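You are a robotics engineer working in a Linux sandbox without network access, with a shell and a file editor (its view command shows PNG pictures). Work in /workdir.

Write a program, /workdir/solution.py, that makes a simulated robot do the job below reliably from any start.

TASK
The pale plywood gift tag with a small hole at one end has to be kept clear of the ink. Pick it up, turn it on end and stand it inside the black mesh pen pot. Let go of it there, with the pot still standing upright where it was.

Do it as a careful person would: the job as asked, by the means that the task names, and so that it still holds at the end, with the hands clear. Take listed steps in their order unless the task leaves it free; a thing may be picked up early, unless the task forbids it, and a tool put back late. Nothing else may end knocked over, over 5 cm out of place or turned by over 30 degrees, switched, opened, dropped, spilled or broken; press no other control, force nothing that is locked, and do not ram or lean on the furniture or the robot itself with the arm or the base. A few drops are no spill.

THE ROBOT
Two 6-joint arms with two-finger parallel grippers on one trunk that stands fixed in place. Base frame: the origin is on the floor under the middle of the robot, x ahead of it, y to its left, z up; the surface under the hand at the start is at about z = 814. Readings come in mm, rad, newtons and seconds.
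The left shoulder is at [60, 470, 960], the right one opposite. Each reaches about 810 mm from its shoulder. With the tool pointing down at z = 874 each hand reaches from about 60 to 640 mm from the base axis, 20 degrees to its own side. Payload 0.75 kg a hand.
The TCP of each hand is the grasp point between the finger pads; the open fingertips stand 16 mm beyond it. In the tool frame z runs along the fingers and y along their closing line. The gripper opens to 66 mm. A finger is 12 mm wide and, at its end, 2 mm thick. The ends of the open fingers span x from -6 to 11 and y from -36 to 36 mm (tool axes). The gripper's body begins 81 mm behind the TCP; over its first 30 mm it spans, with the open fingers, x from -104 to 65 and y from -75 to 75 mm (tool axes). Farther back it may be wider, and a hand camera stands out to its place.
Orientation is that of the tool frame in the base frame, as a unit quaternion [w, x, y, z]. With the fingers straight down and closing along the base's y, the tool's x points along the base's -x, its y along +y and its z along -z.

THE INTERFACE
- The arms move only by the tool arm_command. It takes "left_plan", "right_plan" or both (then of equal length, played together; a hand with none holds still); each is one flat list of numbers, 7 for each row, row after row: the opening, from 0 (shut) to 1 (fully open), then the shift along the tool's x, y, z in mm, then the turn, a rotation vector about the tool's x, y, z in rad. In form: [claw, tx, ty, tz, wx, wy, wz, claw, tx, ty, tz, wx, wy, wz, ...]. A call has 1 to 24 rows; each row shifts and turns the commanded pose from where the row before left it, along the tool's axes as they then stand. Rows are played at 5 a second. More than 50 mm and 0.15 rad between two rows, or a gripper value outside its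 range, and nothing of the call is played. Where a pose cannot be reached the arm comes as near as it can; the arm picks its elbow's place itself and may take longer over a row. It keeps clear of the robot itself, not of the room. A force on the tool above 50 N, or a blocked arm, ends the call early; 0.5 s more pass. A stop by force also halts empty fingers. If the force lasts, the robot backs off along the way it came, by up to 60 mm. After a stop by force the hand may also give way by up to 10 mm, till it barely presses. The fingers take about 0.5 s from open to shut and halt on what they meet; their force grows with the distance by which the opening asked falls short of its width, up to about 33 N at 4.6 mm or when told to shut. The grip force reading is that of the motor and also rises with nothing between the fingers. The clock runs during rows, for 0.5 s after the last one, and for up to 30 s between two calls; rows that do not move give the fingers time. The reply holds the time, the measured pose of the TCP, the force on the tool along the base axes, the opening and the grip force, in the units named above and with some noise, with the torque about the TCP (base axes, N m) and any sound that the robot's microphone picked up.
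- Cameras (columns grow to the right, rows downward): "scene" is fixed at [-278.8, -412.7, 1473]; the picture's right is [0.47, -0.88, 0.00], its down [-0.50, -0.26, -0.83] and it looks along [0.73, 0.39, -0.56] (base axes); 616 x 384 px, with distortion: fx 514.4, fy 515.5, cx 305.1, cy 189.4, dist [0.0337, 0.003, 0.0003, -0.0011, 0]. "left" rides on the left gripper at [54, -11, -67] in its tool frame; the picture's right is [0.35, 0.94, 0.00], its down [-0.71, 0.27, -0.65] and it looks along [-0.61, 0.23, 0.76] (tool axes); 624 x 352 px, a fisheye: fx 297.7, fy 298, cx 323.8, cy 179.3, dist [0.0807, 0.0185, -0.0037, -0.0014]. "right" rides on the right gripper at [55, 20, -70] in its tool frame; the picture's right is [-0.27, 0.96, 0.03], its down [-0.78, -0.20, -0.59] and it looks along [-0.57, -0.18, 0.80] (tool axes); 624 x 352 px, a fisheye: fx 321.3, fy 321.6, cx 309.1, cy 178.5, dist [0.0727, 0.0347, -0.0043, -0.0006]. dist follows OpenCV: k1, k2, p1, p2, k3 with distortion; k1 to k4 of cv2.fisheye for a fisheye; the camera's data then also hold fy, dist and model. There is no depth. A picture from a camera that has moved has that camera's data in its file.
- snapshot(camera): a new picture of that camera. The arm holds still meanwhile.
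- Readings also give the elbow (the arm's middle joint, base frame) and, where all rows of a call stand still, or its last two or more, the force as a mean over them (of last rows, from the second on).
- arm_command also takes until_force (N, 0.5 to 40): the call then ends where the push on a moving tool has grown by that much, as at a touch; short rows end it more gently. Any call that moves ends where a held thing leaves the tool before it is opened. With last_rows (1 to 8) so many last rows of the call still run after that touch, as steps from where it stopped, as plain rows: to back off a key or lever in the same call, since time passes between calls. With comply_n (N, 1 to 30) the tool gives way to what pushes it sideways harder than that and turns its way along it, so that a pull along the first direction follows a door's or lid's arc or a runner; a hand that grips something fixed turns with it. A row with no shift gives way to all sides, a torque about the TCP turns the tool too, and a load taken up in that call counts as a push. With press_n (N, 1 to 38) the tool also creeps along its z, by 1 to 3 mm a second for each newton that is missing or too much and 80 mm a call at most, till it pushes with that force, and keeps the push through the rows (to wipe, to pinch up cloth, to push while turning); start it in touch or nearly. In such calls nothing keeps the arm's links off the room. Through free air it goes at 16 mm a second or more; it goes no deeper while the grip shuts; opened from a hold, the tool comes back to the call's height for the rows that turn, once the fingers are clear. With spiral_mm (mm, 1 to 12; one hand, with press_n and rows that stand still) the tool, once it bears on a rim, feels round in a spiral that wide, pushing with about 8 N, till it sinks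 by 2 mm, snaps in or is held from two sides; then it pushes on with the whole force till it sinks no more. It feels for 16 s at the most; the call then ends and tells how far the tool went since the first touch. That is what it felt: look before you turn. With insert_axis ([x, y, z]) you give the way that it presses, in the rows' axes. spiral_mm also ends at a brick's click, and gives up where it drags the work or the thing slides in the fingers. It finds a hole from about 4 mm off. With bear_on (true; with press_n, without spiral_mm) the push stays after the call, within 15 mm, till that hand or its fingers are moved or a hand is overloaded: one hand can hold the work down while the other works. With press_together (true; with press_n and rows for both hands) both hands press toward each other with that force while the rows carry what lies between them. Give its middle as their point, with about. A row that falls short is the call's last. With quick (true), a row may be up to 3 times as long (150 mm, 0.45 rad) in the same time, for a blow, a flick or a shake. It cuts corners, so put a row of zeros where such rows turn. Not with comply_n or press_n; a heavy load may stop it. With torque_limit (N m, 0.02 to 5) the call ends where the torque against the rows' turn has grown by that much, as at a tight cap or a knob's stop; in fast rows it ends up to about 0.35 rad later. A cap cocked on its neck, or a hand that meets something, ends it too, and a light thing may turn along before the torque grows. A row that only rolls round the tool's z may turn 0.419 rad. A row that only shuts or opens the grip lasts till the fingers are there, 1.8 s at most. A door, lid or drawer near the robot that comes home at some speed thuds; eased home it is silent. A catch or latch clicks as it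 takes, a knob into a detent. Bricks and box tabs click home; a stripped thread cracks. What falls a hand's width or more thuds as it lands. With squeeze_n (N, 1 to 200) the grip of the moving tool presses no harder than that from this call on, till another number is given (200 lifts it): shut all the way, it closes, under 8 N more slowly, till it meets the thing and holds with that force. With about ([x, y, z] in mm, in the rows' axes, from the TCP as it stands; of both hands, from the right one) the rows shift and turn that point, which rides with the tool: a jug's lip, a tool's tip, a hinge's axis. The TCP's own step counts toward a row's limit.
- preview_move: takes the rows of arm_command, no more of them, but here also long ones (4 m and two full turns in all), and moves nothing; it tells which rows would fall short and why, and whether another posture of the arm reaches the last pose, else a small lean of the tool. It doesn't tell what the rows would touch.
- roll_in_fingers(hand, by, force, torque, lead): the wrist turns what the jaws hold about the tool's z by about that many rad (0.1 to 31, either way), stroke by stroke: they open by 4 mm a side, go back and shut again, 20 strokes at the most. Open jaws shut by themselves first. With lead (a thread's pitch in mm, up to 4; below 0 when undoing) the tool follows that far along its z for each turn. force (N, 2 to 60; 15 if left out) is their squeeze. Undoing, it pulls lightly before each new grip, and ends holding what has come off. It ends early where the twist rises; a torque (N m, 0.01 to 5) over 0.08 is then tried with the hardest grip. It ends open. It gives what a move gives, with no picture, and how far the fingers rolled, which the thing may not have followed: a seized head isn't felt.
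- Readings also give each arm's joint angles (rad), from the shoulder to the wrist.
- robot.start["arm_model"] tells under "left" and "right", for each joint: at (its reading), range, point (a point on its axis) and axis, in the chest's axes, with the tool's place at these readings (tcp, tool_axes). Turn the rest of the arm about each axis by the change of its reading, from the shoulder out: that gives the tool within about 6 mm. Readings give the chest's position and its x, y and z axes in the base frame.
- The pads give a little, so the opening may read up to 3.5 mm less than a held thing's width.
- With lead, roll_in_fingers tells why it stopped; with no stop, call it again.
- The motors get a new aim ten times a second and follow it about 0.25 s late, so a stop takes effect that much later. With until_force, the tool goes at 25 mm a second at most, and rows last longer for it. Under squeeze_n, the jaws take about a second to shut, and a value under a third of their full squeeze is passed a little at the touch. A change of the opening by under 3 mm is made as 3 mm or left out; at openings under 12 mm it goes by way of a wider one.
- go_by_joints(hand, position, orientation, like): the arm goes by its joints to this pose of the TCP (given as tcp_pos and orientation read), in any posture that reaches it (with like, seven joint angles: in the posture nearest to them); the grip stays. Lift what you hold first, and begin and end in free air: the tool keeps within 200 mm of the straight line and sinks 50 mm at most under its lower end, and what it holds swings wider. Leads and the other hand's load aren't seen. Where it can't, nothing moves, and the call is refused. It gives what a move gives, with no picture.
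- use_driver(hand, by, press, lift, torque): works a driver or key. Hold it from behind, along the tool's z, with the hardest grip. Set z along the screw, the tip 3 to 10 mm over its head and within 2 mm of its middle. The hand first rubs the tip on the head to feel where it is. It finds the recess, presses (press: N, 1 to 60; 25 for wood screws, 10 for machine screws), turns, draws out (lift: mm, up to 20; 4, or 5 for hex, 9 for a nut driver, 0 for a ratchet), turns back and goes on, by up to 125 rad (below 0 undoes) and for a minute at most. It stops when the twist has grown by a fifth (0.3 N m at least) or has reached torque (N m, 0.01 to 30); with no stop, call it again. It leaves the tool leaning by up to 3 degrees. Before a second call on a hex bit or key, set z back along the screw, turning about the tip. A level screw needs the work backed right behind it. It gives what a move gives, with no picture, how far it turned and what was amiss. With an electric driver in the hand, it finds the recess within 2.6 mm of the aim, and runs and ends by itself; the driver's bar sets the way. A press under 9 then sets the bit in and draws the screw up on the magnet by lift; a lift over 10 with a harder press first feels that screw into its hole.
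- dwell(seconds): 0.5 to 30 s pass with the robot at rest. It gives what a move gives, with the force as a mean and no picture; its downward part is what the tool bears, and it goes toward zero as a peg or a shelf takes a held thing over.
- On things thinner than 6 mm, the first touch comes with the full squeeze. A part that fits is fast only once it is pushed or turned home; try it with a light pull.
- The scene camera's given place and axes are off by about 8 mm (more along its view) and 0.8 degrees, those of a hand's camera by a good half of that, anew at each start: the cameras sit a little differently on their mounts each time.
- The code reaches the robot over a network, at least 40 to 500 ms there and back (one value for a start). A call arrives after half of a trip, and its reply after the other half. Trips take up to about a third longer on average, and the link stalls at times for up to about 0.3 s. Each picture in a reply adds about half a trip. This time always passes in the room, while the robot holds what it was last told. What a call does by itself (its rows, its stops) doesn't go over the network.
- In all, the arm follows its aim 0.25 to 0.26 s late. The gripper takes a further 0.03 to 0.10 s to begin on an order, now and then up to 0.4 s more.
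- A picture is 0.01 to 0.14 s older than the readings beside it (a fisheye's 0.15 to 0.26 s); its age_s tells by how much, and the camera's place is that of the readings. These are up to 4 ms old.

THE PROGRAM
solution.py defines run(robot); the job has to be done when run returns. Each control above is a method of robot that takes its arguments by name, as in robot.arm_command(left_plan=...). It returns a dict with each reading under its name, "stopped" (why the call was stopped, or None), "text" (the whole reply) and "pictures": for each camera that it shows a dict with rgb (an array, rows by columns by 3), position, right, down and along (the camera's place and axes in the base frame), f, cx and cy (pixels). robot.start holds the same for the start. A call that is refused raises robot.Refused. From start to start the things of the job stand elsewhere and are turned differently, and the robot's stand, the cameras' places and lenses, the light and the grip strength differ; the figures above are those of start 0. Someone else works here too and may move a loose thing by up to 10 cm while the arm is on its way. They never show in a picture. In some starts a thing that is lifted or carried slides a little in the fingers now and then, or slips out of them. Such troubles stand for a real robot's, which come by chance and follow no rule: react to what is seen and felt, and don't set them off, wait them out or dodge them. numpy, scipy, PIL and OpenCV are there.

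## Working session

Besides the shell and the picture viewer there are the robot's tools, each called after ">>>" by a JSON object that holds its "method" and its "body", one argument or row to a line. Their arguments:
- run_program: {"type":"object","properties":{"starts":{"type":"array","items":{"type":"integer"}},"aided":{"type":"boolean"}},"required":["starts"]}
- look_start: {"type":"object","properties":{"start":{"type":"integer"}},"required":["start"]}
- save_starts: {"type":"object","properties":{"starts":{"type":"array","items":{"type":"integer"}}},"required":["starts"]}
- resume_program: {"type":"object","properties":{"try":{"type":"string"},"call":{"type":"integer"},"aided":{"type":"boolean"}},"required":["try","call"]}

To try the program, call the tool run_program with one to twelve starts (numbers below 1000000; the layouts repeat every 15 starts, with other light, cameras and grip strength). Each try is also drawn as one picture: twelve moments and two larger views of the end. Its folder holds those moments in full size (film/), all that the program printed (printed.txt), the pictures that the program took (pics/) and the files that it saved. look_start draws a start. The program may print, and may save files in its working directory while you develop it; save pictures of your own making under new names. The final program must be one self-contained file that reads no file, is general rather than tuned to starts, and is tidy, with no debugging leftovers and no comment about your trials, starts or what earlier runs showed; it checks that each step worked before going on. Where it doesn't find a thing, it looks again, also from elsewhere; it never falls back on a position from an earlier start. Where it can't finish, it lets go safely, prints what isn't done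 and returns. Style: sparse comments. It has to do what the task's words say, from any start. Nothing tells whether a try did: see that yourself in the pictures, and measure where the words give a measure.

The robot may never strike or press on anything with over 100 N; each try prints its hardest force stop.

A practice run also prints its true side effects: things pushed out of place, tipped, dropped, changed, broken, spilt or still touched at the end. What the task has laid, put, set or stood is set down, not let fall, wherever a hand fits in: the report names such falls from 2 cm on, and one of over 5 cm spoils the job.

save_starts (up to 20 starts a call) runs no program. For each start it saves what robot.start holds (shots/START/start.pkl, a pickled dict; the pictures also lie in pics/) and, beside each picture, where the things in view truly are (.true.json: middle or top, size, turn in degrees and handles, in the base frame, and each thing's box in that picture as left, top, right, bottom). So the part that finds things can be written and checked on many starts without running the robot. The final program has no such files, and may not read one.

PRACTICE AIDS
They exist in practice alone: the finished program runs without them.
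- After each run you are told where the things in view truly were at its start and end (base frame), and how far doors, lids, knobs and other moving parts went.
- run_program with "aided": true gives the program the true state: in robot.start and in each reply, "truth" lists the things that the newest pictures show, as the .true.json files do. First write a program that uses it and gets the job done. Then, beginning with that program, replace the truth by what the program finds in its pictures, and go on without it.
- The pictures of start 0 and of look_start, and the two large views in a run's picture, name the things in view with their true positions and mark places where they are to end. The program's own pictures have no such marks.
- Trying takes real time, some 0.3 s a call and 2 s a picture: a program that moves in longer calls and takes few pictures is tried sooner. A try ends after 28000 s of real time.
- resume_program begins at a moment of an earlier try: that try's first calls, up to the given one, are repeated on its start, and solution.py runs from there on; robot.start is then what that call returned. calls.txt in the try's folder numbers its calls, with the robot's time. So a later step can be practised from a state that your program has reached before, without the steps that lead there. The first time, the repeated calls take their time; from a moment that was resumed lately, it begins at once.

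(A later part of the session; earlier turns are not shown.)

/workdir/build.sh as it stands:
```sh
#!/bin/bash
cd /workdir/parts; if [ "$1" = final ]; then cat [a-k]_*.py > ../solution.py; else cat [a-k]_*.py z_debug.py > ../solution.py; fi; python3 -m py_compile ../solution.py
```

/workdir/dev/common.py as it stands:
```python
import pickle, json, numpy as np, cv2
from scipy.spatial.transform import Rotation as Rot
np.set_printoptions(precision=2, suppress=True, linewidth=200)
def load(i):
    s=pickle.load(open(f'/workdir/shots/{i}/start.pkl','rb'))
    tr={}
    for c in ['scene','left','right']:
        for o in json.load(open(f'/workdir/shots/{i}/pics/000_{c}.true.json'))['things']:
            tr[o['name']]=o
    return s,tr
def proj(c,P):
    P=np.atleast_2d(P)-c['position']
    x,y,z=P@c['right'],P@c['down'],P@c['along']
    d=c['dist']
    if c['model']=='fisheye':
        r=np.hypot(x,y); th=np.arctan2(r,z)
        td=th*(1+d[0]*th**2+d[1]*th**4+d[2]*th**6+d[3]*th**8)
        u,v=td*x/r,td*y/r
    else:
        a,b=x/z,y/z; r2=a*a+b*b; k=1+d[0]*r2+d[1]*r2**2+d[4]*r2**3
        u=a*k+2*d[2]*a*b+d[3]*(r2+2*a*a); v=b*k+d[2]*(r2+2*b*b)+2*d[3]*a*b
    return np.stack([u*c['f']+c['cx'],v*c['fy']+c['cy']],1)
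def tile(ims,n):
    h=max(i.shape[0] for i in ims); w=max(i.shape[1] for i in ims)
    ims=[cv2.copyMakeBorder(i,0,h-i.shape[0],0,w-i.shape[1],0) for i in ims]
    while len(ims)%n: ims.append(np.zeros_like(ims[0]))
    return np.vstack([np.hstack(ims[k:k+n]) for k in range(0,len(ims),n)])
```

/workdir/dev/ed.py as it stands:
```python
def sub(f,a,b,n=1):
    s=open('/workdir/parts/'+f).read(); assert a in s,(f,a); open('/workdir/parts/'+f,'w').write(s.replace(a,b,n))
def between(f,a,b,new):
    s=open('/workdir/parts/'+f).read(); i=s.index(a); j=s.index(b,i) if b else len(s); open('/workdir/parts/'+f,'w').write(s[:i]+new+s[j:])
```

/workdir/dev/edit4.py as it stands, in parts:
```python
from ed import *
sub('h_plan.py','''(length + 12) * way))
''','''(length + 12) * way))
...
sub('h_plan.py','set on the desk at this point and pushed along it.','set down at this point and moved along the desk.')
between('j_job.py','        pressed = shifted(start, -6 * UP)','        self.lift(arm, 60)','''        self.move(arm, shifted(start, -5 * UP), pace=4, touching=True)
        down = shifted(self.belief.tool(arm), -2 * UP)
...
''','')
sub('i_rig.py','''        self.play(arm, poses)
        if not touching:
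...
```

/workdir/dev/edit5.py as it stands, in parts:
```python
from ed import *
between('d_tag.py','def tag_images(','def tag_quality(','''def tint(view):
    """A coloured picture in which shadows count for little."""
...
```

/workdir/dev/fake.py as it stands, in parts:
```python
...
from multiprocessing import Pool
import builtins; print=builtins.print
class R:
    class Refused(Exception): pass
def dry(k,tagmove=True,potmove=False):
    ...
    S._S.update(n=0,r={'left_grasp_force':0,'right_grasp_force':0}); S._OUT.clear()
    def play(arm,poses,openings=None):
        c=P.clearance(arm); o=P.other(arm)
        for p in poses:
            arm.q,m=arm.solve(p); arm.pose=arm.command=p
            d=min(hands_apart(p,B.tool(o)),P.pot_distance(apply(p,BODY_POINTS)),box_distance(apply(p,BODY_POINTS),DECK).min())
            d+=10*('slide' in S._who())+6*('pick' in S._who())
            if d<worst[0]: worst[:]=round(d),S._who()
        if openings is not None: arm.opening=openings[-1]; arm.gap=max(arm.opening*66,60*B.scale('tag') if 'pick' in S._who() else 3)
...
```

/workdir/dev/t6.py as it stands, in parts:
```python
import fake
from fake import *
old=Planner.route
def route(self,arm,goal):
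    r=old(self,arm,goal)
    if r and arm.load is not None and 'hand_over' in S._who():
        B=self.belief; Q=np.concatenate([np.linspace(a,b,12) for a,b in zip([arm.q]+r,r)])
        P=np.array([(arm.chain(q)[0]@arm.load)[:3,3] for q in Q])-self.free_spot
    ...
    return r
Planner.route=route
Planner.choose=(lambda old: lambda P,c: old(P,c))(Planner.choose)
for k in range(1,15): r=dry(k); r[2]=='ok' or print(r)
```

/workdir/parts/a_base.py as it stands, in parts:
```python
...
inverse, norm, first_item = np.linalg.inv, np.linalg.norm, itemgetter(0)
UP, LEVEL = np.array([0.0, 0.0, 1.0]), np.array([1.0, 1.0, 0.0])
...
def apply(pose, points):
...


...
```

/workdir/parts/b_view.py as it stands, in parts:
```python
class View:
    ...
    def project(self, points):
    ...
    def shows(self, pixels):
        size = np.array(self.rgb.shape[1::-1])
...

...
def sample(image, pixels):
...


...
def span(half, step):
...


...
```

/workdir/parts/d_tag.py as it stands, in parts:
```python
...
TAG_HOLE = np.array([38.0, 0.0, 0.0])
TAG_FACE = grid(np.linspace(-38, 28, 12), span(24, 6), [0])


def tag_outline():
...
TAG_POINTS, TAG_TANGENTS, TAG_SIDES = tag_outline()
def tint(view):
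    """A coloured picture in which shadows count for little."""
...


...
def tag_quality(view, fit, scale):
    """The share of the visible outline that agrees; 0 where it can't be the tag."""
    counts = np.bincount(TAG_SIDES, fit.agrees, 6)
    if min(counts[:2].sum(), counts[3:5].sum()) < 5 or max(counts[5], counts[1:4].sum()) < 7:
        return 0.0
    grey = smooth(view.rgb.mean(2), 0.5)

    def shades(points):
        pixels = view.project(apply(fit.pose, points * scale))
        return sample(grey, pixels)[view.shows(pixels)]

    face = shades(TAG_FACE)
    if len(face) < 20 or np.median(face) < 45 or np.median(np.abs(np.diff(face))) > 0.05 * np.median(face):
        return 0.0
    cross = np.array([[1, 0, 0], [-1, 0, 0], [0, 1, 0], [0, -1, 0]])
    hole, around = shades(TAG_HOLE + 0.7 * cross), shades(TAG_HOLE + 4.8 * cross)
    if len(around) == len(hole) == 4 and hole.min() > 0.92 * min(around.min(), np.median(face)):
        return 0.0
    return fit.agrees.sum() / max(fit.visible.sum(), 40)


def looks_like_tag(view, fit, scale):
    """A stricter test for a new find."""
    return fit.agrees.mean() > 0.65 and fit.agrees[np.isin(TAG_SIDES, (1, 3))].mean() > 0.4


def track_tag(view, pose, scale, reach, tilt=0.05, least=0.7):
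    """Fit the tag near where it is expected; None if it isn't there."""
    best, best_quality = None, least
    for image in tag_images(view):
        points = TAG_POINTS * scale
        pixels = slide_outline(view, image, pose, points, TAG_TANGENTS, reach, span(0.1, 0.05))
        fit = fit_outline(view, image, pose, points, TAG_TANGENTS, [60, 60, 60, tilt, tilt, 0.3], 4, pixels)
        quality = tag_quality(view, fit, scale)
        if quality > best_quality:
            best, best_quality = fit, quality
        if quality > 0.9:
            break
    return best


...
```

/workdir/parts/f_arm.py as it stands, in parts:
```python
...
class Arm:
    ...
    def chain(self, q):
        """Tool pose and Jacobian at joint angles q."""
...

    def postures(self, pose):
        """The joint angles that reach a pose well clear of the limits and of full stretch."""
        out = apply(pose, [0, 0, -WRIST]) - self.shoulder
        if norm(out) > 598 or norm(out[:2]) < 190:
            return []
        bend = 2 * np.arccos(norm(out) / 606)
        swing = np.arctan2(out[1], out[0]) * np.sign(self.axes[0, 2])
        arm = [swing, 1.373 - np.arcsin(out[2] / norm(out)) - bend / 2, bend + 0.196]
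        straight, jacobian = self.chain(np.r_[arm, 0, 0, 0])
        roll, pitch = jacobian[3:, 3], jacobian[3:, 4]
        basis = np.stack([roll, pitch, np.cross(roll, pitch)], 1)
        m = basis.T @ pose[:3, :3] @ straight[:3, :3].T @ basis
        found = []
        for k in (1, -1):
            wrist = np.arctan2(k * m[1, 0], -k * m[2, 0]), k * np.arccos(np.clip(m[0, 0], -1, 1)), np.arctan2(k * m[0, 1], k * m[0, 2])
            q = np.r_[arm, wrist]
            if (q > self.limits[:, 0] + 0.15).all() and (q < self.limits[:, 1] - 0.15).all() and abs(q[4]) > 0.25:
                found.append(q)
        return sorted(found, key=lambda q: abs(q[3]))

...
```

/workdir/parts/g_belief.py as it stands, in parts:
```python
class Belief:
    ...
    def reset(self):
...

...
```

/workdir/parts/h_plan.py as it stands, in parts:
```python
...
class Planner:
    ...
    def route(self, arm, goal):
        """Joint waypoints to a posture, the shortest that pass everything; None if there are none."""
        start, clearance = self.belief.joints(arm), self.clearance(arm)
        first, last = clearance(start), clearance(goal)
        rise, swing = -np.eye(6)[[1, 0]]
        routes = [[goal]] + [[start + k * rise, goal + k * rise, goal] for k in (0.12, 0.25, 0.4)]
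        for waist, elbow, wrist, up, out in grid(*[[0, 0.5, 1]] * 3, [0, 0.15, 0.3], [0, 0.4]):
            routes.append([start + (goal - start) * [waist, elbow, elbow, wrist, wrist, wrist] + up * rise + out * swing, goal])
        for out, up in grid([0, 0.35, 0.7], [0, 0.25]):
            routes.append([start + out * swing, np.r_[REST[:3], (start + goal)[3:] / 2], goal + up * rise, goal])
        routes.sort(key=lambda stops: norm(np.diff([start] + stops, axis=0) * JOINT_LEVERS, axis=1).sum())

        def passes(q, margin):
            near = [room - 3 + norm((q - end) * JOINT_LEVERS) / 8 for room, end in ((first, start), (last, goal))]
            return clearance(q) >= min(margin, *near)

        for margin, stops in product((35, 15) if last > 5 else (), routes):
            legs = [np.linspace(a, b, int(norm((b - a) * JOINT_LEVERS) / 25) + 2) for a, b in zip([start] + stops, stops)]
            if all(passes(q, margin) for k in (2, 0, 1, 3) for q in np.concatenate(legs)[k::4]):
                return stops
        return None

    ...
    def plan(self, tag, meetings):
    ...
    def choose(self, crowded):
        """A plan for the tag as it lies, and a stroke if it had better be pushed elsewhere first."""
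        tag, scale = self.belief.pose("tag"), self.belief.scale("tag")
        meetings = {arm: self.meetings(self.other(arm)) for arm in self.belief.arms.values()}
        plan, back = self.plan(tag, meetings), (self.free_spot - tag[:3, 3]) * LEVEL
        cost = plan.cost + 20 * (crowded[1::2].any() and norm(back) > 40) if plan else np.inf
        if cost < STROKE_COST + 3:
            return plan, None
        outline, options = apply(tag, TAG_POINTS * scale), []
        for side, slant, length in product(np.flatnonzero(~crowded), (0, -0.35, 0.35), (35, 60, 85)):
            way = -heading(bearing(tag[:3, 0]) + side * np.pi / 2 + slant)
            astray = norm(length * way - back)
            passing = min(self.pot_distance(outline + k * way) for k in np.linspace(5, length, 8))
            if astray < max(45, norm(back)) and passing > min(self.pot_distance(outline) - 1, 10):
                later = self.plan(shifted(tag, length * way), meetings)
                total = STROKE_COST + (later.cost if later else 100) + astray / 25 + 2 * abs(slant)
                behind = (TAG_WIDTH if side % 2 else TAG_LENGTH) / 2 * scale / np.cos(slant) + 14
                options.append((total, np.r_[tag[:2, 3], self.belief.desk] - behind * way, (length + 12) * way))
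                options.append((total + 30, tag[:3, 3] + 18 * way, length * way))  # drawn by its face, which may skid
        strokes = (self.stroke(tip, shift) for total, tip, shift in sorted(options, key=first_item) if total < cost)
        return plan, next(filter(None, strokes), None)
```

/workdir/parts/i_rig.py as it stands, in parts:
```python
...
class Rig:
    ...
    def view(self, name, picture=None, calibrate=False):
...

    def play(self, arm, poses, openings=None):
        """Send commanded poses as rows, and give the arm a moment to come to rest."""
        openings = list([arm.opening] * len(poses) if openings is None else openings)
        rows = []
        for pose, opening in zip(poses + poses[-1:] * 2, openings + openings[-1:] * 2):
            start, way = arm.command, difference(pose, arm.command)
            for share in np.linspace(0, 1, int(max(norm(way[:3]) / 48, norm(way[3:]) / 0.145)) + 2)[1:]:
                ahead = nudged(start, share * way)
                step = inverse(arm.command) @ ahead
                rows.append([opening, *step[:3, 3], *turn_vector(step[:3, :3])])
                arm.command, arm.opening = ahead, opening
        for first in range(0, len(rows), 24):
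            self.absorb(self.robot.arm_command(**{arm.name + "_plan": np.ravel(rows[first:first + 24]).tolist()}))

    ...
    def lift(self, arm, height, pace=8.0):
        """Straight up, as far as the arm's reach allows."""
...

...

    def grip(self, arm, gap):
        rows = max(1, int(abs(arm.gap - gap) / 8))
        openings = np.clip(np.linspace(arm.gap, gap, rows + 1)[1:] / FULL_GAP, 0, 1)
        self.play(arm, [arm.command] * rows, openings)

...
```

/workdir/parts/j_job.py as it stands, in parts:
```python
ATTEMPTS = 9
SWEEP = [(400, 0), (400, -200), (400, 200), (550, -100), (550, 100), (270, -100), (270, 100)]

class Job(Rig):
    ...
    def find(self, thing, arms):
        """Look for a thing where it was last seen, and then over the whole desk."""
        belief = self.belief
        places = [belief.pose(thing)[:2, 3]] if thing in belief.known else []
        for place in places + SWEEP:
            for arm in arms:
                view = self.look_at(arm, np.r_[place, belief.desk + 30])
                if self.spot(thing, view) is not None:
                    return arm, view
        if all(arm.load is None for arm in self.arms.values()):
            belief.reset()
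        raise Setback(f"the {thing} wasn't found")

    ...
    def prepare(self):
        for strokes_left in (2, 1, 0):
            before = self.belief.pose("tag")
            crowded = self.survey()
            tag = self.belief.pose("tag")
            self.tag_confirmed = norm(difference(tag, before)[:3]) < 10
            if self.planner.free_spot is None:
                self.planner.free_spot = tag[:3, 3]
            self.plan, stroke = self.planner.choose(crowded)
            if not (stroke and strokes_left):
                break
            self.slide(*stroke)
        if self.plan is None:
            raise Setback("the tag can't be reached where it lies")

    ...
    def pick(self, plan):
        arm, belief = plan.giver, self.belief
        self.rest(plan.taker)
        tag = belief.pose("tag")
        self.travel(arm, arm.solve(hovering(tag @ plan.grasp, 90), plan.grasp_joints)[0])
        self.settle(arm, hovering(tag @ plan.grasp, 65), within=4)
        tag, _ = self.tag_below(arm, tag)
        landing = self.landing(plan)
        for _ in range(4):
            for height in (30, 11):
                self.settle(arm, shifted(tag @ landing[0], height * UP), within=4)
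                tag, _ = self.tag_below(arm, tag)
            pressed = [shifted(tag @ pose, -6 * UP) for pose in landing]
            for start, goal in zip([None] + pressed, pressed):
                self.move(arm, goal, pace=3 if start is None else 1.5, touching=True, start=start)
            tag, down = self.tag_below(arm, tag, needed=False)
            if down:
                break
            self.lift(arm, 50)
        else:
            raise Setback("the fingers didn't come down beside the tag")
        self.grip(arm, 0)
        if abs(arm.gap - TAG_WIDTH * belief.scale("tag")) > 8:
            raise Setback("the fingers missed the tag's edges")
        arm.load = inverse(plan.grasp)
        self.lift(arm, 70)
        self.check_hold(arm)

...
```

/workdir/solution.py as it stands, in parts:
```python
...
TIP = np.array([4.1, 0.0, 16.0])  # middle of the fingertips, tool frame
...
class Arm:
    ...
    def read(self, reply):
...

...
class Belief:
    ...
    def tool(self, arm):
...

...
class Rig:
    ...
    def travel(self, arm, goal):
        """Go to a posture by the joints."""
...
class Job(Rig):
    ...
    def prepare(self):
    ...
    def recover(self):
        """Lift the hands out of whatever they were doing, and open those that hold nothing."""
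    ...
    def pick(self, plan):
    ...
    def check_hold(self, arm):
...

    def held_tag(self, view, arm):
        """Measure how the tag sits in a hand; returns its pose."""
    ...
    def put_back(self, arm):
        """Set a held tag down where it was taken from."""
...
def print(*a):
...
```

```bash
cd /workdir/dev; cat > edit6.py <<'E'
from ed import *
between('d_tag.py','def looks_like_tag(','def track_tag(','''def looks_like_tag(view, fit, scale):
    """A stricter test for a new find: a plain face, the cut corners, and the hole in sight."""
    face, hole = (view.project(apply(fit.pose, points * scale)) for points in (TAG_FACE, TAG_HOLE + 4.8 * CROSS))
    tints = sample(tint(view), face[view.shows(face)])
    plain = np.percentile(norm(tints - np.median(tints, 0), axis=1), 90) < 4
    return plain and view.shows(hole).all() and fit.agrees.mean() > 0.65 and fit.agrees[np.isin(TAG_SIDES, (1, 3))].mean() > 0.4


''')
sub('d_tag.py','''    cross = np.array([[1, 0, 0], [-1, 0, 0], [0, 1, 0], [0, -1, 0]])
''','')
sub('d_tag.py','0.7 * cross), shades(TAG_HOLE + 4.8 * cross)','0.7 * CROSS), shades(TAG_HOLE + 4.8 * CROSS)')
sub('d_tag.py','span(24, 6), [0])\n','span(24, 6), [0])\nCROSS = np.array([[1, 0, 0], [-1, 0, 0], [0, 1, 0], [0, -1, 0]])\n')
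sub('j_job.py','''        if all(arm.load is None for arm in self.arms.values()):
            belief.reset()''','''        if self.planner.free_spot is None:
            belief.reset()''')
sub('f_arm.py','    def postures(self','''    def reaching(self, position, q):
        """The posture with the wrist joints of q that puts the TCP at a position."""
        for _ in range(6):
            reached, jacobian = self.chain(q)
            q = q + np.r_[np.clip(np.linalg.lstsq(jacobian[:3, :3], position - reached[:3, 3], rcond=1e-3)[0], -0.4, 0.4), 0, 0, 0]
        return np.clip(q, self.limits[:, 0] + 0.12, self.limits[:, 1] - 0.12)

    def postures(self''')
sub('h_plan.py','''
        def passes(q, margin):''','''        if arm.load is not None:  # a carried tag keeps low and near the straight line, over clear desk and away from the ink
            (a, b), shares = (arm.chain(q)[0][:3, 3] for q in (start, goal)), np.linspace(0, 1, 6)[1:]
            routes[:0] = [
                [arm.reaching(a + (b - a) * k + arch * np.sin(np.pi * k) * UP, start + (goal - start) * k**power) for k in shares]
                for arch, power in product((0, 25, 50, 80), (1, 1.5))
            ]

        def passes(q, margin):''')
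sub('h_plan.py','product((35, 15) if last > 5 else (), routes)','product((35 if arm.load is None else 25, 15) if last > 5 else (), routes)')
sub('j_job.py','''        arm.load = inverse(plan.grasp)
        self.lift(arm, 70)''','''        arm.load = inverse(plan.grasp)
        self.lift(arm, 40)''')
sub('h_plan.py','product(np.flatnonzero(~crowded),','product(range(4),')
sub('h_plan.py','options.append((total, np.r_','options.append((total + 25 * crowded[side], np.r_')
E
python3 edit6.py; cd ..; ./build.sh; cd dev; OMP_NUM_THREADS=1 python3 t6.py; cat t_find.py
```

```text
5 max ahead 36.0 min -3.0 aside -7.0 1.0 high 155.0 end [ 34.   1. 155.] pot 90 clear 9
5 max ahead 37.0 min 4.0 aside -7.0 1.0 high 155.0 end [ 33.   1. 155.] pot 101 clear 9
5 max ahead 35.0 min -0.0 aside -4.0 1.0 high 190.0 end [ 35.   1. 190.] pot 92 clear 9
5 max ahead 85.0 min -0.0 aside -10.0 1.0 high 190.0 end [ 85.   1. 190.] pot 65 clear 9
5 max ahead 36.0 min -0.0 aside -61.0 0.0 high 155.0 end [ 34. -59. 155.] pot 121 clear 9
5 max ahead 39.0 min -0.0 aside -5.0 1.0 high 189.0 end [ 34.   1. 189.] pot 101 clear 9
5 max ahead 36.0 min -0.0 aside -60.0 0.0 high 155.0 end [ 35. -59. 155.] pot 114 clear 9
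5 max ahead 38.0 min -0.0 aside -60.0 0.0 high 155.0 end [ 35. -59. 155.] pot 72 clear 9
5 max ahead 41.0 min 8.0 aside -2.0 3.0 high 190.0 end [ 33.   2. 190.] pot 130 clear 9
5 max ahead 41.0 min -0.0 aside -8.0 3.0 high 155.0 end [ 35.   1. 155.] pot 87 clear 9
5 max ahead 37.0 min 7.0 aside -3.0 2.0 high 156.0 end [ 34.   1. 156.] pot 97 clear 9
5 max ahead 84.0 min 3.0 aside -59.0 -7.0 high 156.0 end [ 84. -59. 156.] pot 134 clear 9
5 max ahead 40.0 min -0.0 aside -61.0 0.0 high 189.0 end [ 34. -59. 189.] pot 172 clear 9
5 max ahead 85.0 min -0.0 aside -61.0 0.0 high 155.0 end [ 85. -59. 155.] pot 123 clear 9
from common import *
import sys,time; sys.path.insert(0,'/workdir')
from solution import *
from multiprocessing import Pool
def one(i):
    s,tr=load(i); v=View(s['pictures']['scene']); t=tr['plywood gift tag']; p=tr['pen pot']
    Z=np.geomspace(.78,1.25,9); t0=time.time()
    f=search_tag(v,770,1.0,Z); t1=time.time(); g=search_pot(v,766,1.0,Z); t2=time.time()
    e=v.pose[:3,3]; sc=(t['size'][0]+t['size'][1]+p['size'][0]+p['size'][2])/328
    a=b=None; M=[]
    if f: a=np.r_[e+(f.pose[:3,3]-e)*sc-t['centre']-[0,0,2],(np.degrees(np.arctan2(f.pose[1,0],f.pose[0,0]))-t['yaw']+180)%360-180,f.agrees.mean(),t1-t0]
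    if g: b=np.r_[e+(g.pose[:3,3]-e)*sc-[*p['centre'][:2],p['foot_top_z'][1]],g.agrees.reshape(3,-1).mean(1),t2-t1]
    for h in ('left','right'):
        A=Arm(h,s); v=View(s['pictures'][h]); v.pose=inverse(A.pose)@v.pose; m,q=calibrate_mount(v); M.append(np.r_[difference(m,v.pose)*[1,1,1,57,57,57],q])
    return a,b,M
R=Pool(2).map(one,range(100))
for k in (0,1):
    print('missed',[i for i,r in enumerate(R) if r[k] is None]); X=np.array([r[k] for r in R if r[k] is not None])
    print(np.median(X,0),X.std(0),X.min(0),X.max(0),sep='\n'); print([(i,r[k]) for i,r in enumerate(R) if r[k] is not None and norm(r[k][:4])>40])
M=np.array([m for r in R for m in r[2]]); print(M.std(0),abs(M).max(0),np.sort(M[:,6])[:10])
```

```bash
cd /workdir/dev; sed -i 's/np.geomspace(.78,1.25,9)/np.geomspace(.75,1.33,11)/' t_find.py; OMP_NUM_THREADS=1 python3 t_find.py; OMP_NUM_THREADS=1 python3 t_any.py; cd ..; cat > dev/cycle.txt <<'E'

def _run(robot):
    j=Job(robot); need=True; n=0
    for i in range(10):
        try:
            j.recover()
            if need: j.prepare()
            need=True
            j.pick(j.plan); a=j.plan.giver; n+=1
            j.travel(a,j.plan.giver_joints); j.check_hold(a)
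            j.held_tag(j.view(a.name),a); d=apply(inverse(a.load),TIP)
            print('CYCLE',n,d,a.gap)
            j.put_back(a); need=False
            if n>=6: break
        except Setback as e: print('SB',n,str(e)[:70])
E
cat dev/cycle.txt >> solution.py
```

```text
missed [18]
missed [('19:109', 24, np.float64(1.0)), ('19:109', 28, np.float64(1.0)), ('19:109', 30, np.float64(1.0)), ('19:109', 38, np.float64(1.0)), ('20:112', 14, np.float64(1.0)), ('20:109', 2, np.float64(0.93)), ('20:109', 46, np.float64(1.0))]
false []
56 found of 61 [[0.68 0.83 0.99 1.   1.  ]
 [0.33 0.47 0.78 1.47 2.67]
 [1.   1.   1.   1.   1.  ]
 [0.13 0.17 0.47 0.86 0.87]] time 5.692688703536987Traceback (most recent call last):
  File "/workdir/dev/t_find.py", line 19, in <module>
    print(np.median(X,0),X.std(0),X.min(0),X.max(0),sep='\n'); print([(i,r[k]) for i,r in enumerate(R) if r[k] is not None and norm(r[k][:4])>40])
    ~~~~~^^^^^^^^^^^^^^^^^^^^^^^^^^^^^^^^^^^^^^^^^^^^^^^^^^^^
TypeError: print() got an unexpected keyword argument 'sep'
```

>>> {"method": "run_program", "body": {
  "starts": [109,7],
  "aided": true
}}

```text
start 109: the program ran to its end; ended at 747 s after 312 calls; force stops 0; side effects: none; picture: runs/021_start109/film.png
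truly, at the start (base frame, mm): plywood gift tag middle [323.0, 76.0, 714.0], turned -17.0 degrees; pen pot middle [345.0, -32.0, 758.0], turned -131.0 degrees; wooden heart stamp middle [351.0, 223.0, 723.0], turned -126.0 degrees; long acrylic block middle [531.0, -215.0, 723.0], turned -119.0 degrees; poppy field cling stamp middle [531.0, -215.0, 714.0], turned 61.0 degrees
truly, at the end (base frame, mm): plywood gift tag middle [514.0, 5.0, 717.0], turned -55.0 degrees; pen pot middle [345.0, -32.0, 758.0], turned -131.0 degrees; grid paper middle [632.0, 178.0, 715.0], its own corners [[466.0, 349.0, 715.0], [544.0, -44.0, 715.0], [798.0, 7.0, 715.0], [720.0, 399.0, 715.0]], 100% lying open; white card strip middle [642.0, 183.0, 717.0], its own corners [[607.0, 243.0, 717.0], [624.0, 115.0, 717.0], [677.0, 122.0, 717.0], [660.0, 250.0, 718.0]], 100% lying open; black ink pad middle [724.0, 58.0, 724.0], turned -58.0 degrees; folded white card base middle [639.0, 208.0, 716.0], its own corners [[583.0, 265.0, 717.0], [602.0, 137.0, 717.0], [601.0, 137.0, 715.0], [582.0, 265.0, 715.0]], 53% lying open; long acrylic block middle [531.0, -215.0, 723.0], turned -119.0 degrees; poppy field cling stamp middle [531.0, -215.0, 714.0], turned 61.0 degrees; black cutting mat middle [676.0, 193.0, 714.0], turned -84.0 degrees; wooden heart stamp middle [351.0, 223.0, 723.0], turned -126.0 degrees; stamp cleaner spray trigger middle [532.0, -463.0, 879.0], turned to -0.0 degrees (shut 0.0, open 20.0); poppy stamp case lid middle [652.0, 374.0, 728.0], turned to -0.0 degrees (shut 0.0, open 184.0); red ink pad lid middle [862.0, -120.0, 726.0], turned -82.0 degrees; poppy stamp case middle [651.0, 376.0, 721.0], turned -68.0 degrees; stamp scrub pad middle [603.0, -361.0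, 719.0], turned -99.0 degrees; stamp cleaner spray middle [547.0, -488.0, 816.0], turned -59.0 degrees
truly, parts that move: stamp cleaner spray trigger turns from 0 (shut) to 20 (open) degrees: -0 at the start, -0 to -0 on the way, -0 at the end; poppy stamp case lid turns from 0 (shut) to 184 (open) degrees: -0 at the start, -0 to -0 on the way, -0 at the end

start 7: the program ran to its end; ended at 420 s after 180 calls; force stops 0; side effects: none; picture: runs/021_start7/film.png
truly, at the start (base frame, mm): plywood gift tag middle [382.0, 143.0, 733.0], turned 138.0 degrees; pen pot middle [323.0, -37.0, 778.0], turned 132.0 degrees; wooden heart stamp middle [386.0, 273.0, 742.0], turned -109.0 degrees
truly, at the end (base frame, mm): plywood gift tag middle [393.0, 127.0, 733.0], turned 133.0 degrees; pen pot middle [323.0, -37.0, 778.0], turned 132.0 degrees; wooden heart stamp middle [386.0, 273.0, 742.0], turned -109.0 degrees; grid paper middle [667.0, 80.0, 735.0], its own corners [[550.0, 295.0, 735.0], [519.0, -116.0, 735.0], [784.0, -136.0, 735.0], [816.0, 275.0, 735.0]], 100% lying open; white card strip middle [683.0, 76.0, 736.0], its own corners [[662.0, 145.0, 737.0], [649.0, 13.0, 736.0], [703.0, 7.0, 737.0], [716.0, 140.0, 737.0]], 100% lying open; folded white card base middle [686.0, 101.0, 735.0], its own corners [[643.0, 172.0, 736.0], [632.0, 39.0, 736.0], [632.0, 39.0, 735.0], [643.0, 172.0, 735.0]], 52% lying open; stamp cleaner spray trigger middle [458.0, -581.0, 903.0], turned to -0.0 degrees (shut 0.0, open 20.0); black cutting mat middle [726.0, 71.0, 733.0], turned -94.0 degrees; poppy stamp case lid middle [741.0, 267.0, 748.0], turned to -0.0 degrees (shut 0.0, open 184.0); poppy stamp case middle [741.0,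 270.0, 741.0], turned -83.0 degrees; black ink pad middle [726.0, -64.0, 743.0], turned -73.0 degrees; stamp cleaner spray middle [476.0, -604.0, 839.0], turned -53.0 degrees; long acrylic block middle [519.0, -307.0, 743.0], turned -48.0 degrees; poppy field cling stamp middle [519.0, -308.0, 733.0], turned 132.0 degrees; stamp scrub pad middle [529.0, -477.0, 739.0], turned -101.0 degrees
truly, parts that move: stamp cleaner spray trigger turns from 0 (shut) to 20 (open) degrees: -0 at the start, -0 to -0 on the way, -0 at the end; poppy stamp case lid turns from 0 (shut) to 184 (open) degrees: -0 at the start, -0 to -0 on the way, -0 at the end
```

```bash
cd /workdir; for s in 109 7; do echo == $s; grep -h "CYCLE\|^SB\|STOP\|PLAN\|STROKE\|no plan\|tag scene\|reach" runs/021_start$s/dbg.txt | sed 's/crowd (array(//; s/False/0/g; s/ True/1/g' | cut -c1-115; done
```

```text
== 109
[0] c1 spot tag scene [324.8  79.6 725.1] sc 0.932 err [1.8 3.6 9.1] tilt 0 yaw -17.0
PLAN 8 left lean 18 along -18 room 24 end 1 tilt 36 at [ 86.  -1. 190.] pinch 0 [0, 0, 0, 0]),) offs [-0.2 -0.2 -0.
SB 0 the tag isn't seen where it was
[7] c21 spot tag scene [393.6 102.4 717.4] sc 0.932 err [4.6 3.4 1.4] tilt 0 yaw -18.0
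PLAN 4 left lean 6 along 0 room 24 end 1 tilt 36 at [ 20. -26. 155.] pinch 0 [0, 0, 0, 0]),) offs [-0.3 -0.2 -0.1 -
CYCLE 1 [ 3.4 -0.1 -1.9] 54.3
  STOP 45 put_back stopped in row 7 (left hand): the held thing left the tool; the commanded pose is now the measur
SB 1 stopped in row 7 (left hand): the held thing left the tool; the comman
[17] c48 spot tag scene none
PLAN 5 left lean 18 along 0 room 25 end 1 tilt 36 at [-67.  59. 189.] pinch 0 [1, 1, 1, 0]),) offs [-0.1 -0.1 -0.  
CYCLE 2 [ 4.8  0.1 -2.1] 54.3
  STOP 107  stopped in row 17 (left hand): the held thing left the tool; the commanded pose is now the measured one
SB 3 stopped in row 17 (left hand): the held thing left the tool; the comma
[37] c110 spot tag scene none
PLAN 18 left lean -30 along -18 room 12 end 1 tilt 36 at [-150.   86.  244.] pinch 0 [1, 1, 1, 1]),) offs [ 0.4  1.
SB 3 the fingers didn't come down beside the tag
[55] c157 spot tag scene none
STROKE right [ 2.7 46.9 -0. ] 24 (array([1, 1, 1, 1]),)
no plan
[60] c172 spot tag scene none
[61] c177 spot tag scene none
PLAN 6 left lean 18 along -18 room 28 end 1 tilt 36 at [-88.  61. 198.] pinch 0 [1, 0, 1, 1]),) offs [ 0.3  1.3 -1.
SB 3 the fingers didn't come down beside the tag
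[79] c220 spot tag scene none
PLAN 6 left lean 18 along -18 room 28 end 1 tilt 36 at [-91.  60. 196.] pinch 0 [1, 0, 1, 1]),) offs [ 0.3  0.9 -0.
CYCLE 4 [-17.7   0.1  -1.4] 54.3
CYCLE 5 [-11.   -0.   -1.8] 54.3
CYCLE 6 [-13.6   0.2  -1.5] 54.3
== 7
[0] c1 spot tag scene [369.9 139.4 729.8] sc 0.951 err [-12.1  -3.6  -5.2] tilt 0 yaw 138.0
PLAN 3 left lean 6 along 0 room 43 end -1 tilt 36 at [ 36. -61. 155.] pinch 0 [0, 0, 0, 0]),) offs [ 0.2 -0.1  0.  
CYCLE 1 [-3.1  0.  -3.4] 56.0
CYCLE 2 [-4.1 -0.  -1.5] 56.0
  STOP 49 put_back stopped in row 22 (left hand): the held thing left the tool; the commanded pose is now the measu
SB 2 stopped in row 22 (left hand): the held thing left the tool; the comma
[15] c53 spot tag scene [376.5 136.6 737.1] sc 0.949 err [-4.5 -1.4  2.1] tilt 0 yaw 135.0
PLAN 3 left lean 6 along 0 room 43 end -1 tilt 36 at [ 37. -55. 153.] pinch 0 [0, 0, 0, 0]),) offs [ 0.2 -0.2 -0.2 
  STOP 77  stopped in row 4 (left hand): the held thing left the tool; the commanded pose is now the measured one
SB 3 stopped in row 4 (left hand): the held thing left the tool; the comman
[24] c81 spot tag scene [380.  132.7 736.1] sc 0.951 err [-5.  -0.3  1.1] tilt 0 yaw 134.0
PLAN 3 left lean 6 along 0 room 43 end -1 tilt 36 at [ 37. -53. 153.] pinch 0 [0, 0, 0, 0]),) offs [ 0.3 -0.2 -0.2 
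  STOP 104 pick stopped in row 9 (left hand): the held thing left the tool; the commanded pose is now the measured 
SB 3 stopped in row 9 (left hand): the held thing left the tool; the comman
[33] c108 spot tag scene [381.8 130.  738. ] sc 0.950 err [-4.2 -0.9  3. ] tilt 0 yaw 134.0
PLAN 3 left lean 6 along 0 room 43 end -1 tilt 36 at [ 33. -48. 153.] pinch 0 [0, 0, 0, 0]),) offs [ 0.3 -0.2 -0.3 
CYCLE 4 [-1.4 -0.  -2.9] 56.0
CYCLE 5 [-2.  -0.  -3.3] 56.0
CYCLE 6 [-7.4  0.  -2.9] 56.0
```

```bash
cd /workdir/dev; cat > edit7.py <<'E'
from ed import *
sub('i_rig.py','def play(self, arm, poses, openings=None):','def play(self, arm, poses, openings=None, **options):')
sub('i_rig.py','.tolist()}))','.tolist()}, **options))')
sub('i_rig.py','def grip(self, arm, gap):','def grip(self, arm, gap, squeeze=200):')
sub('i_rig.py','[arm.command] * rows, openings)','[arm.command] * rows, openings, squeeze_n=squeeze)')
sub('j_job.py','''        self.grip(arm, 0)
        if abs''','''        self.grip(arm, 0, EDGE_SQUEEZE)
        if abs''')
sub('j_job.py','ATTEMPTS = 9\n','ATTEMPTS = 12\nEDGE_SQUEEZE = 9.0\n')
s=open('fake.py').read().replace("def play(arm,poses,openings=None):","def play(arm,poses,openings=None,**kw):"); open('fake.py','w').write(s)
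s=open('t_find.py').read().replace("from multiprocessing","import builtins; print=builtins.print\nfrom multiprocessing"); open('t_find.py','w').write(s)
s=open('cycle.txt').read().replace("print('SB',n,str(e)[:70])","""
            print('SB',n,str(e)[:70])
            if 'left the tool' in str(e):
                T=j.belief.tool(j.plan.giver); print('DROP from',T[:3,3]-[0,0,j.belief.desk],T[:3,2])""").replace('range(10)','range(12)').replace('n>=6','n>=8'); open('cycle.txt','w').write(s)
E
python3 edit7.py; cd ..; ./build.sh; cat dev/cycle.txt >> solution.py; python3 -m py_compile solution.py; grep -h "tips" runs/021_start109/dbg.txt | sed -n '14,44p' | cut -c1-150 | awk 'NR%3==0'
```

```text
[33] c98 spot tag left [476.4  17.9 709.6] sc 0.929 err [-5.6  5.9 -9.4] tilt 4 yaw -65.0 tips [-15.5  33.4  59.6] [-14.6 -30.8  60.5]
[36] c104 spot tag left [476.6  19.2 707.8] sc 0.929 err [ -5.4   7.2 -11.2] tilt 4 yaw -65.0 tips [ 2.7 32.6 -3.4] [  2.8 -31.4  -1.8]
[44] c131 spot tag left [517.6 -10.5 709. ] sc 0.932 err [ -1.5   3.5 -10. ] tilt 0 yaw -75.0 tips [-19.2 -32.5   7.6] [-19.3  32.9  10.7]
[47] c138 spot tag left [518.4 -10.7 710.8] sc 0.933 err [-0.6  3.3 -8.2] tilt 0 yaw -75.0 tips [-15.8 -31.3  12.7] [-16.2  34.2  12.4]
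[50] c145 spot tag left [520.  -13.2 709.8] sc 0.933 err [-0.   3.8 -9.2] tilt 0 yaw -75.0 tips [-18.  -33.8  10.5] [-17.6  31.7  11.2]
[53] c152 spot tag left [520.5 -13.4 710.1] sc 0.934 err [ 0.5  3.6 -8.9] tilt 0 yaw -75.0 tips [-19.  -32.7   9.8] [-19.1  32.8  11.4]
[67] c192 spot tag left [503.   18.4 710.1] sc 0.938 err [ 0.   4.4 -8.9] tilt 0 yaw -55.0 tips [-17.9  31.6  28.1] [-17.9 -33.9  26.6]
[70] c199 spot tag left [504.   17.6 710.2] sc 0.938 err [-0.1  3.6 -8.8] tilt 0 yaw -56.0 tips [-15.   32.4  29.1] [-15.  -33.1  27.5]
[73] c206 spot tag left [504.3  17.8 711.5] sc 0.938 err [ 0.2  3.8 -7.5] tilt 0 yaw -56.0 tips [-15.6  33.1  28.5] [-15.4 -32.4  27. ]
[76] c213 spot tag left [504.1  18.3 711.3] sc 0.939 err [ 0.1  4.3 -7.7] tilt 0 yaw -56.0 tips [-19.8  31.6  24.4] [-19.7 -33.9  23.3]
```

>>> {"method": "run_program", "body": {
  "starts": [109,112],
  "aided": true
}}

```text
start 109: the program ran to its end; ended at 908 s after 314 calls; force stops 1, the hardest at 50 N; side effects: none; picture: runs/022_start109/film.png
truly, at the start (base frame, mm): plywood gift tag middle [323.0, 76.0, 714.0], turned -17.0 degrees; pen pot middle [345.0, -32.0, 758.0], turned -131.0 degrees; wooden heart stamp middle [351.0, 223.0, 723.0], turned -126.0 degrees; long acrylic block middle [531.0, -215.0, 723.0], turned -119.0 degrees; poppy field cling stamp middle [531.0, -215.0, 714.0], turned 61.0 degrees
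truly, at the end (base frame, mm): plywood gift tag middle [396.0, 47.0, 714.0], turned -54.0 degrees; pen pot middle [345.0, -32.0, 758.0], turned -131.0 degrees; wooden heart stamp middle [351.0, 223.0, 723.0], turned -126.0 degrees; grid paper middle [618.0, 191.0, 715.0], its own corners [[468.0, 376.0, 715.0], [510.0, -21.0, 715.0], [767.0, 6.0, 715.0], [726.0, 403.0, 715.0]], 100% lying open; white card strip middle [633.0, 191.0, 717.0], its own corners [[601.0, 253.0, 717.0], [612.0, 124.0, 717.0], [665.0, 128.0, 717.0], [654.0, 257.0, 717.0]], 100% lying open; folded white card base middle [632.0, 215.0, 716.0], its own corners [[579.0, 275.0, 717.0], [592.0, 146.0, 717.0], [592.0, 146.0, 715.0], [578.0, 275.0, 715.0]], 52% lying open; stamp cleaner spray trigger middle [532.0, -463.0, 879.0], turned to -0.0 degrees (shut 0.0, open 20.0); black ink pad middle [699.0, 64.0, 724.0], turned -62.0 degrees; black cutting mat middle [676.0, 193.0, 714.0], turned -84.0 degrees; long acrylic block middle [531.0, -215.0, 723.0], turned -119.0 degrees; poppy field cling stamp middle [531.0, -215.0, 714.0], turned 61.0 degrees; dragonfly cling stamp middle [613.0, 332.0, 718.0], turned -73.0 degrees; wheat ear cling stamp middle [592.0, 387.0, 718.0], turned 17.0 degrees; stamp cleaner spray middle [547.0, -488.0, 816.0], turned -59.0 degrees; ladybird cling stamp middle [652.0, 357.0, 718.0], turned 17.0 degrees; poppy stamp case lid middle [656.0, 383.0, 728.0], turned to -0.0 degrees (shut 0.0, open 184.0)
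truly, parts that move: stamp cleaner spray trigger turns from 0 (shut) to 20 (open) degrees: -0 at the start, -0 to -0 on the way, -0 at the end; poppy stamp case lid turns from 0 (shut) to 184 (open) degrees: -0 at the start, -0 to -0 on the way, -0 at the end

start 112: the program ran to its end; ended at 811 s after 271 calls; force stops 0; side effects: tag is still touched; picture: runs/022_start112/film.png
truly, at the start (base frame, mm): plywood gift tag middle [382.0, 143.0, 733.0], turned 138.0 degrees; pen pot middle [323.0, -37.0, 778.0], turned 132.0 degrees; wooden heart stamp middle [386.0, 273.0, 742.0], turned -109.0 degrees; long acrylic block middle [519.0, -307.0, 743.0], turned -48.0 degrees; poppy field cling stamp middle [519.0, -308.0, 733.0], turned 132.0 degrees
truly, at the end (base frame, mm): plywood gift tag middle [400.0, 120.0, 733.0], turned 132.0 degrees; pen pot middle [323.0, -37.0, 778.0], turned 132.0 degrees; wooden heart stamp middle [386.0, 273.0, 742.0], turned -109.0 degrees; grid paper middle [667.0, 80.0, 735.0], its own corners [[550.0, 295.0, 735.0], [519.0, -116.0, 735.0], [784.0, -136.0, 735.0], [816.0, 275.0, 735.0]], 100% lying open; white card strip middle [683.0, 76.0, 736.0], its own corners [[662.0, 145.0, 737.0], [649.0, 13.0, 736.0], [703.0, 7.0, 737.0], [716.0, 140.0, 737.0]], 100% lying open; folded white card base middle [686.0, 101.0, 735.0], its own corners [[643.0, 172.0, 736.0], [632.0, 39.0, 736.0], [632.0, 39.0, 735.0], [643.0, 172.0, 735.0]], 52% lying open; dragonfly cling stamp middle [689.0, 224.0, 738.0], turned -83.0 degrees; stamp cleaner spray trigger middle [458.0, -581.0, 903.0], turned to -0.0 degrees (shut 0.0, open 20.0); wheat ear cling stamp middle [677.0, 282.0, 738.0], turned 7.0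 degrees; black cutting mat middle [726.0, 71.0, 733.0], turned -94.0 degrees; poppy stamp case lid middle [741.0, 267.0, 748.0], turned to -0.0 degrees (shut 0.0, open 184.0); black ink pad middle [726.0, -64.0, 743.0], turned -73.0 degrees; poppy stamp case middle [741.0, 270.0, 741.0], turned -83.0 degrees; stamp cleaner spray middle [476.0, -604.0, 839.0], turned -53.0 degrees; long acrylic block middle [519.0, -307.0, 743.0], turned -48.0 degrees; poppy field cling stamp middle [519.0, -308.0, 733.0], turned 132.0 degrees
truly, parts that move: stamp cleaner spray trigger turns from 0 (shut) to 20 (open) degrees: -0 at the start, -0 to -0 on the way, -0 at the end; poppy stamp case lid turns from 0 (shut) to 184 (open) degrees: -0 at the start, -0 to -0 on the way, -0 at the end
```

```bash
cd /workdir; for s in 109 112; do echo == $s; grep -h "CYCLE\|^SB.*the [tf]\|STOP\|STROKE\|no plan\|tag scene\|reach\|DROP\|to 0.0" runs/022_start$s/dbg.txt | grep -v "^SB.*stopped" | sed 's/crowd (array(//; s/False/0/g; s/ True/1/g' | cut -c1-95; done
```

```text
== 109
[0] c1 spot tag scene [324.8  79.6 725.1] sc 0.932 err [1.8 3.6 9.1] tilt 0 yaw -17.0
grip c24 left to 0.0: 60.8 force 8.2
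SB 1 the tag isn't in the hand
[9] c30 spot tag scene [331.   77.7 722.9] sc 0.934 err [8.  1.7 6.9] tilt 0 yaw -17.0
grip c50 left to 0.0: 64.7 force 5.9
SB 1 the fingers missed the tag's edges
[18] c53 spot tag scene [327.1  79.1 714.6] sc 0.932 err [ 4.1  3.1 -1.4] tilt 0 yaw -17.0
grip c72 left to 0.0: 61.6 force 6.0
CYCLE 2 [-18.    0.   -2.2] 0.5
grip c93 left to 0.0: 55.1 force 8.7
  STOP 95  stopped in row 5 (left hand): the held thing left the tool; the commanded pose is no
DROP from [350.2  86.5  99.6] [ 0.4 -0.4 -0.8]
[32] c97 spot tag scene [355.6  71.  714.5] sc 0.932 err [ 4.6  4.  -1.5] tilt 0 yaw -30.0
grip c126 left to 0.0: 0.0 force 0.3
SB 3 the fingers missed the tag's edges
[44] c130 spot tag scene [364.6  64.8 713.7] sc 0.933 err [ 4.6  3.8 -2.3] tilt 0 yaw -30.0
SB 3 the fingers didn't come down beside the tag
[62] c172 spot tag scene [363.8  64.9 713.2] sc 0.932 err [ 3.8  3.9 -2.8] tilt 0 yaw -30.0
grip c194 left to 0.0: 57.2 force 6.4
CYCLE 4 [-16.   -0.2  -0.3] 55.1
  STOP 201 put_back stopped in row 18 (left hand): the force on the tool passed its limit at 50
grip c216 left to 0.0: 55.1 force 8.8
  STOP 217 pick stopped in row 9 (left hand): the held thing left the tool; the commanded pose 
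DROP from [352.3  76.9  56.3] [ 0.4 -0.2 -0.9]
[76] c219 spot tag scene [365.2  66.6 713.9] sc 0.931 err [ 3.2  3.7 -2.1] tilt 0 yaw -31.0
grip c248 left to 0.0: 0.0 force 4.6
SB 4 the fingers missed the tag's edges
[88] c252 spot tag scene [369.1  62.2 713.2] sc 0.932 err [ 3.1  4.2 -2.8] tilt 0 yaw -31.0
grip c271 left to 0.0: 57.2 force 5.6
CYCLE 5 [-17.8  -0.2  -0.8] 54.9
grip c291 left to 0.0: 56.9 force 6.5
CYCLE 6 [-6.   0.8 -1.9] 54.9
grip c312 left to 0.0: 55.4 force 5.7
  STOP 314  stopped in row 9 (left hand): the held thing left the tool; the commanded pose is n
DROP from [392.9  78.6 118.4] [ 0.4 -0.7 -0.6]
== 112
[0] c1 spot tag scene [384.9 144.8 739.2] sc 0.944 err [2.9 1.8 4.2] tilt 0 yaw 138.0
grip c24 left to 0.0: 64.8 force 5.6
SB 1 the tag isn't in the hand
[9] c30 spot tag scene none
grip c49 left to 0.0: 56.8 force 9.6
CYCLE 2 [-4.2  0.1 -3. ] 56.6
grip c70 left to 0.0: 62.4 force 8.5
  STOP 72  stopped in row 5 (left hand): the held thing left the tool; the commanded pose is no
DROP from [395.9 122.1  83.6] [ 0.3 -0.3 -0.9]
[23] c74 spot tag scene [398.9 125.1 727.4] sc 0.956 err [ 8.9 -5.9 -7.6] tilt 0 yaw 134.0
SB 3 the tag isn't seen where it was
[30] c94 spot tag scene [398.9 124.7 726.8] sc 0.956 err [ 8.9 -6.4 -8.2] tilt 0 yaw 134.0
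grip c113 left to 0.0: 62.8 force 7.8
CYCLE 4 [ 0.   0.  -3.3] 0.8
grip c134 left to 0.0: 56.8 force 7.0
CYCLE 5 [-0.8  0.1 -3. ] 56.8
grip c154 left to 0.0: 56.8 force 8.2
CYCLE 6 [-1.   0.1 -2.9] 56.8
grip c175 left to 0.0: 61.6 force 5.8
SB 7 the tag isn't in the hand
[54] c181 spot tag scene none
grip c200 left to 0.0: 59.6 force 7.1
CYCLE 8 [-2.   0.1 -2.5] 56.6
  STOP 205 put_back stopped in row 23 (left hand): the held thing left the tool; the commanded 
DROP from [399.1 121.9  86. ] [ 0.1 -0.1 -1. ]
[64] c207 spot tag scene [402.8 119.4 729.9] sc 0.958 err [ 6.8 -4.6 -5.1] tilt 0 yaw 132.0
grip c229 left to 0.0: 0.8 force 0.0
SB 8 the fingers missed the tag's edges
[73] c231 spot tag scene [404.8 117.3 729. ] sc 0.958 err [ 7.8 -5.7 -6. ] tilt 0 yaw 132.0
grip c250 left to 0.0: 0.8 force 0.0
SB 8 the fingers missed the tag's edges
[82] c252 spot tag scene [404.6 117.2 730.2] sc 0.958 err [ 7.7 -4.8 -4.8] tilt 0 yaw 132.0
grip c271 left to 0.0: 0.8 force 0.1
SB 8 the fingers missed the tag's edges
```

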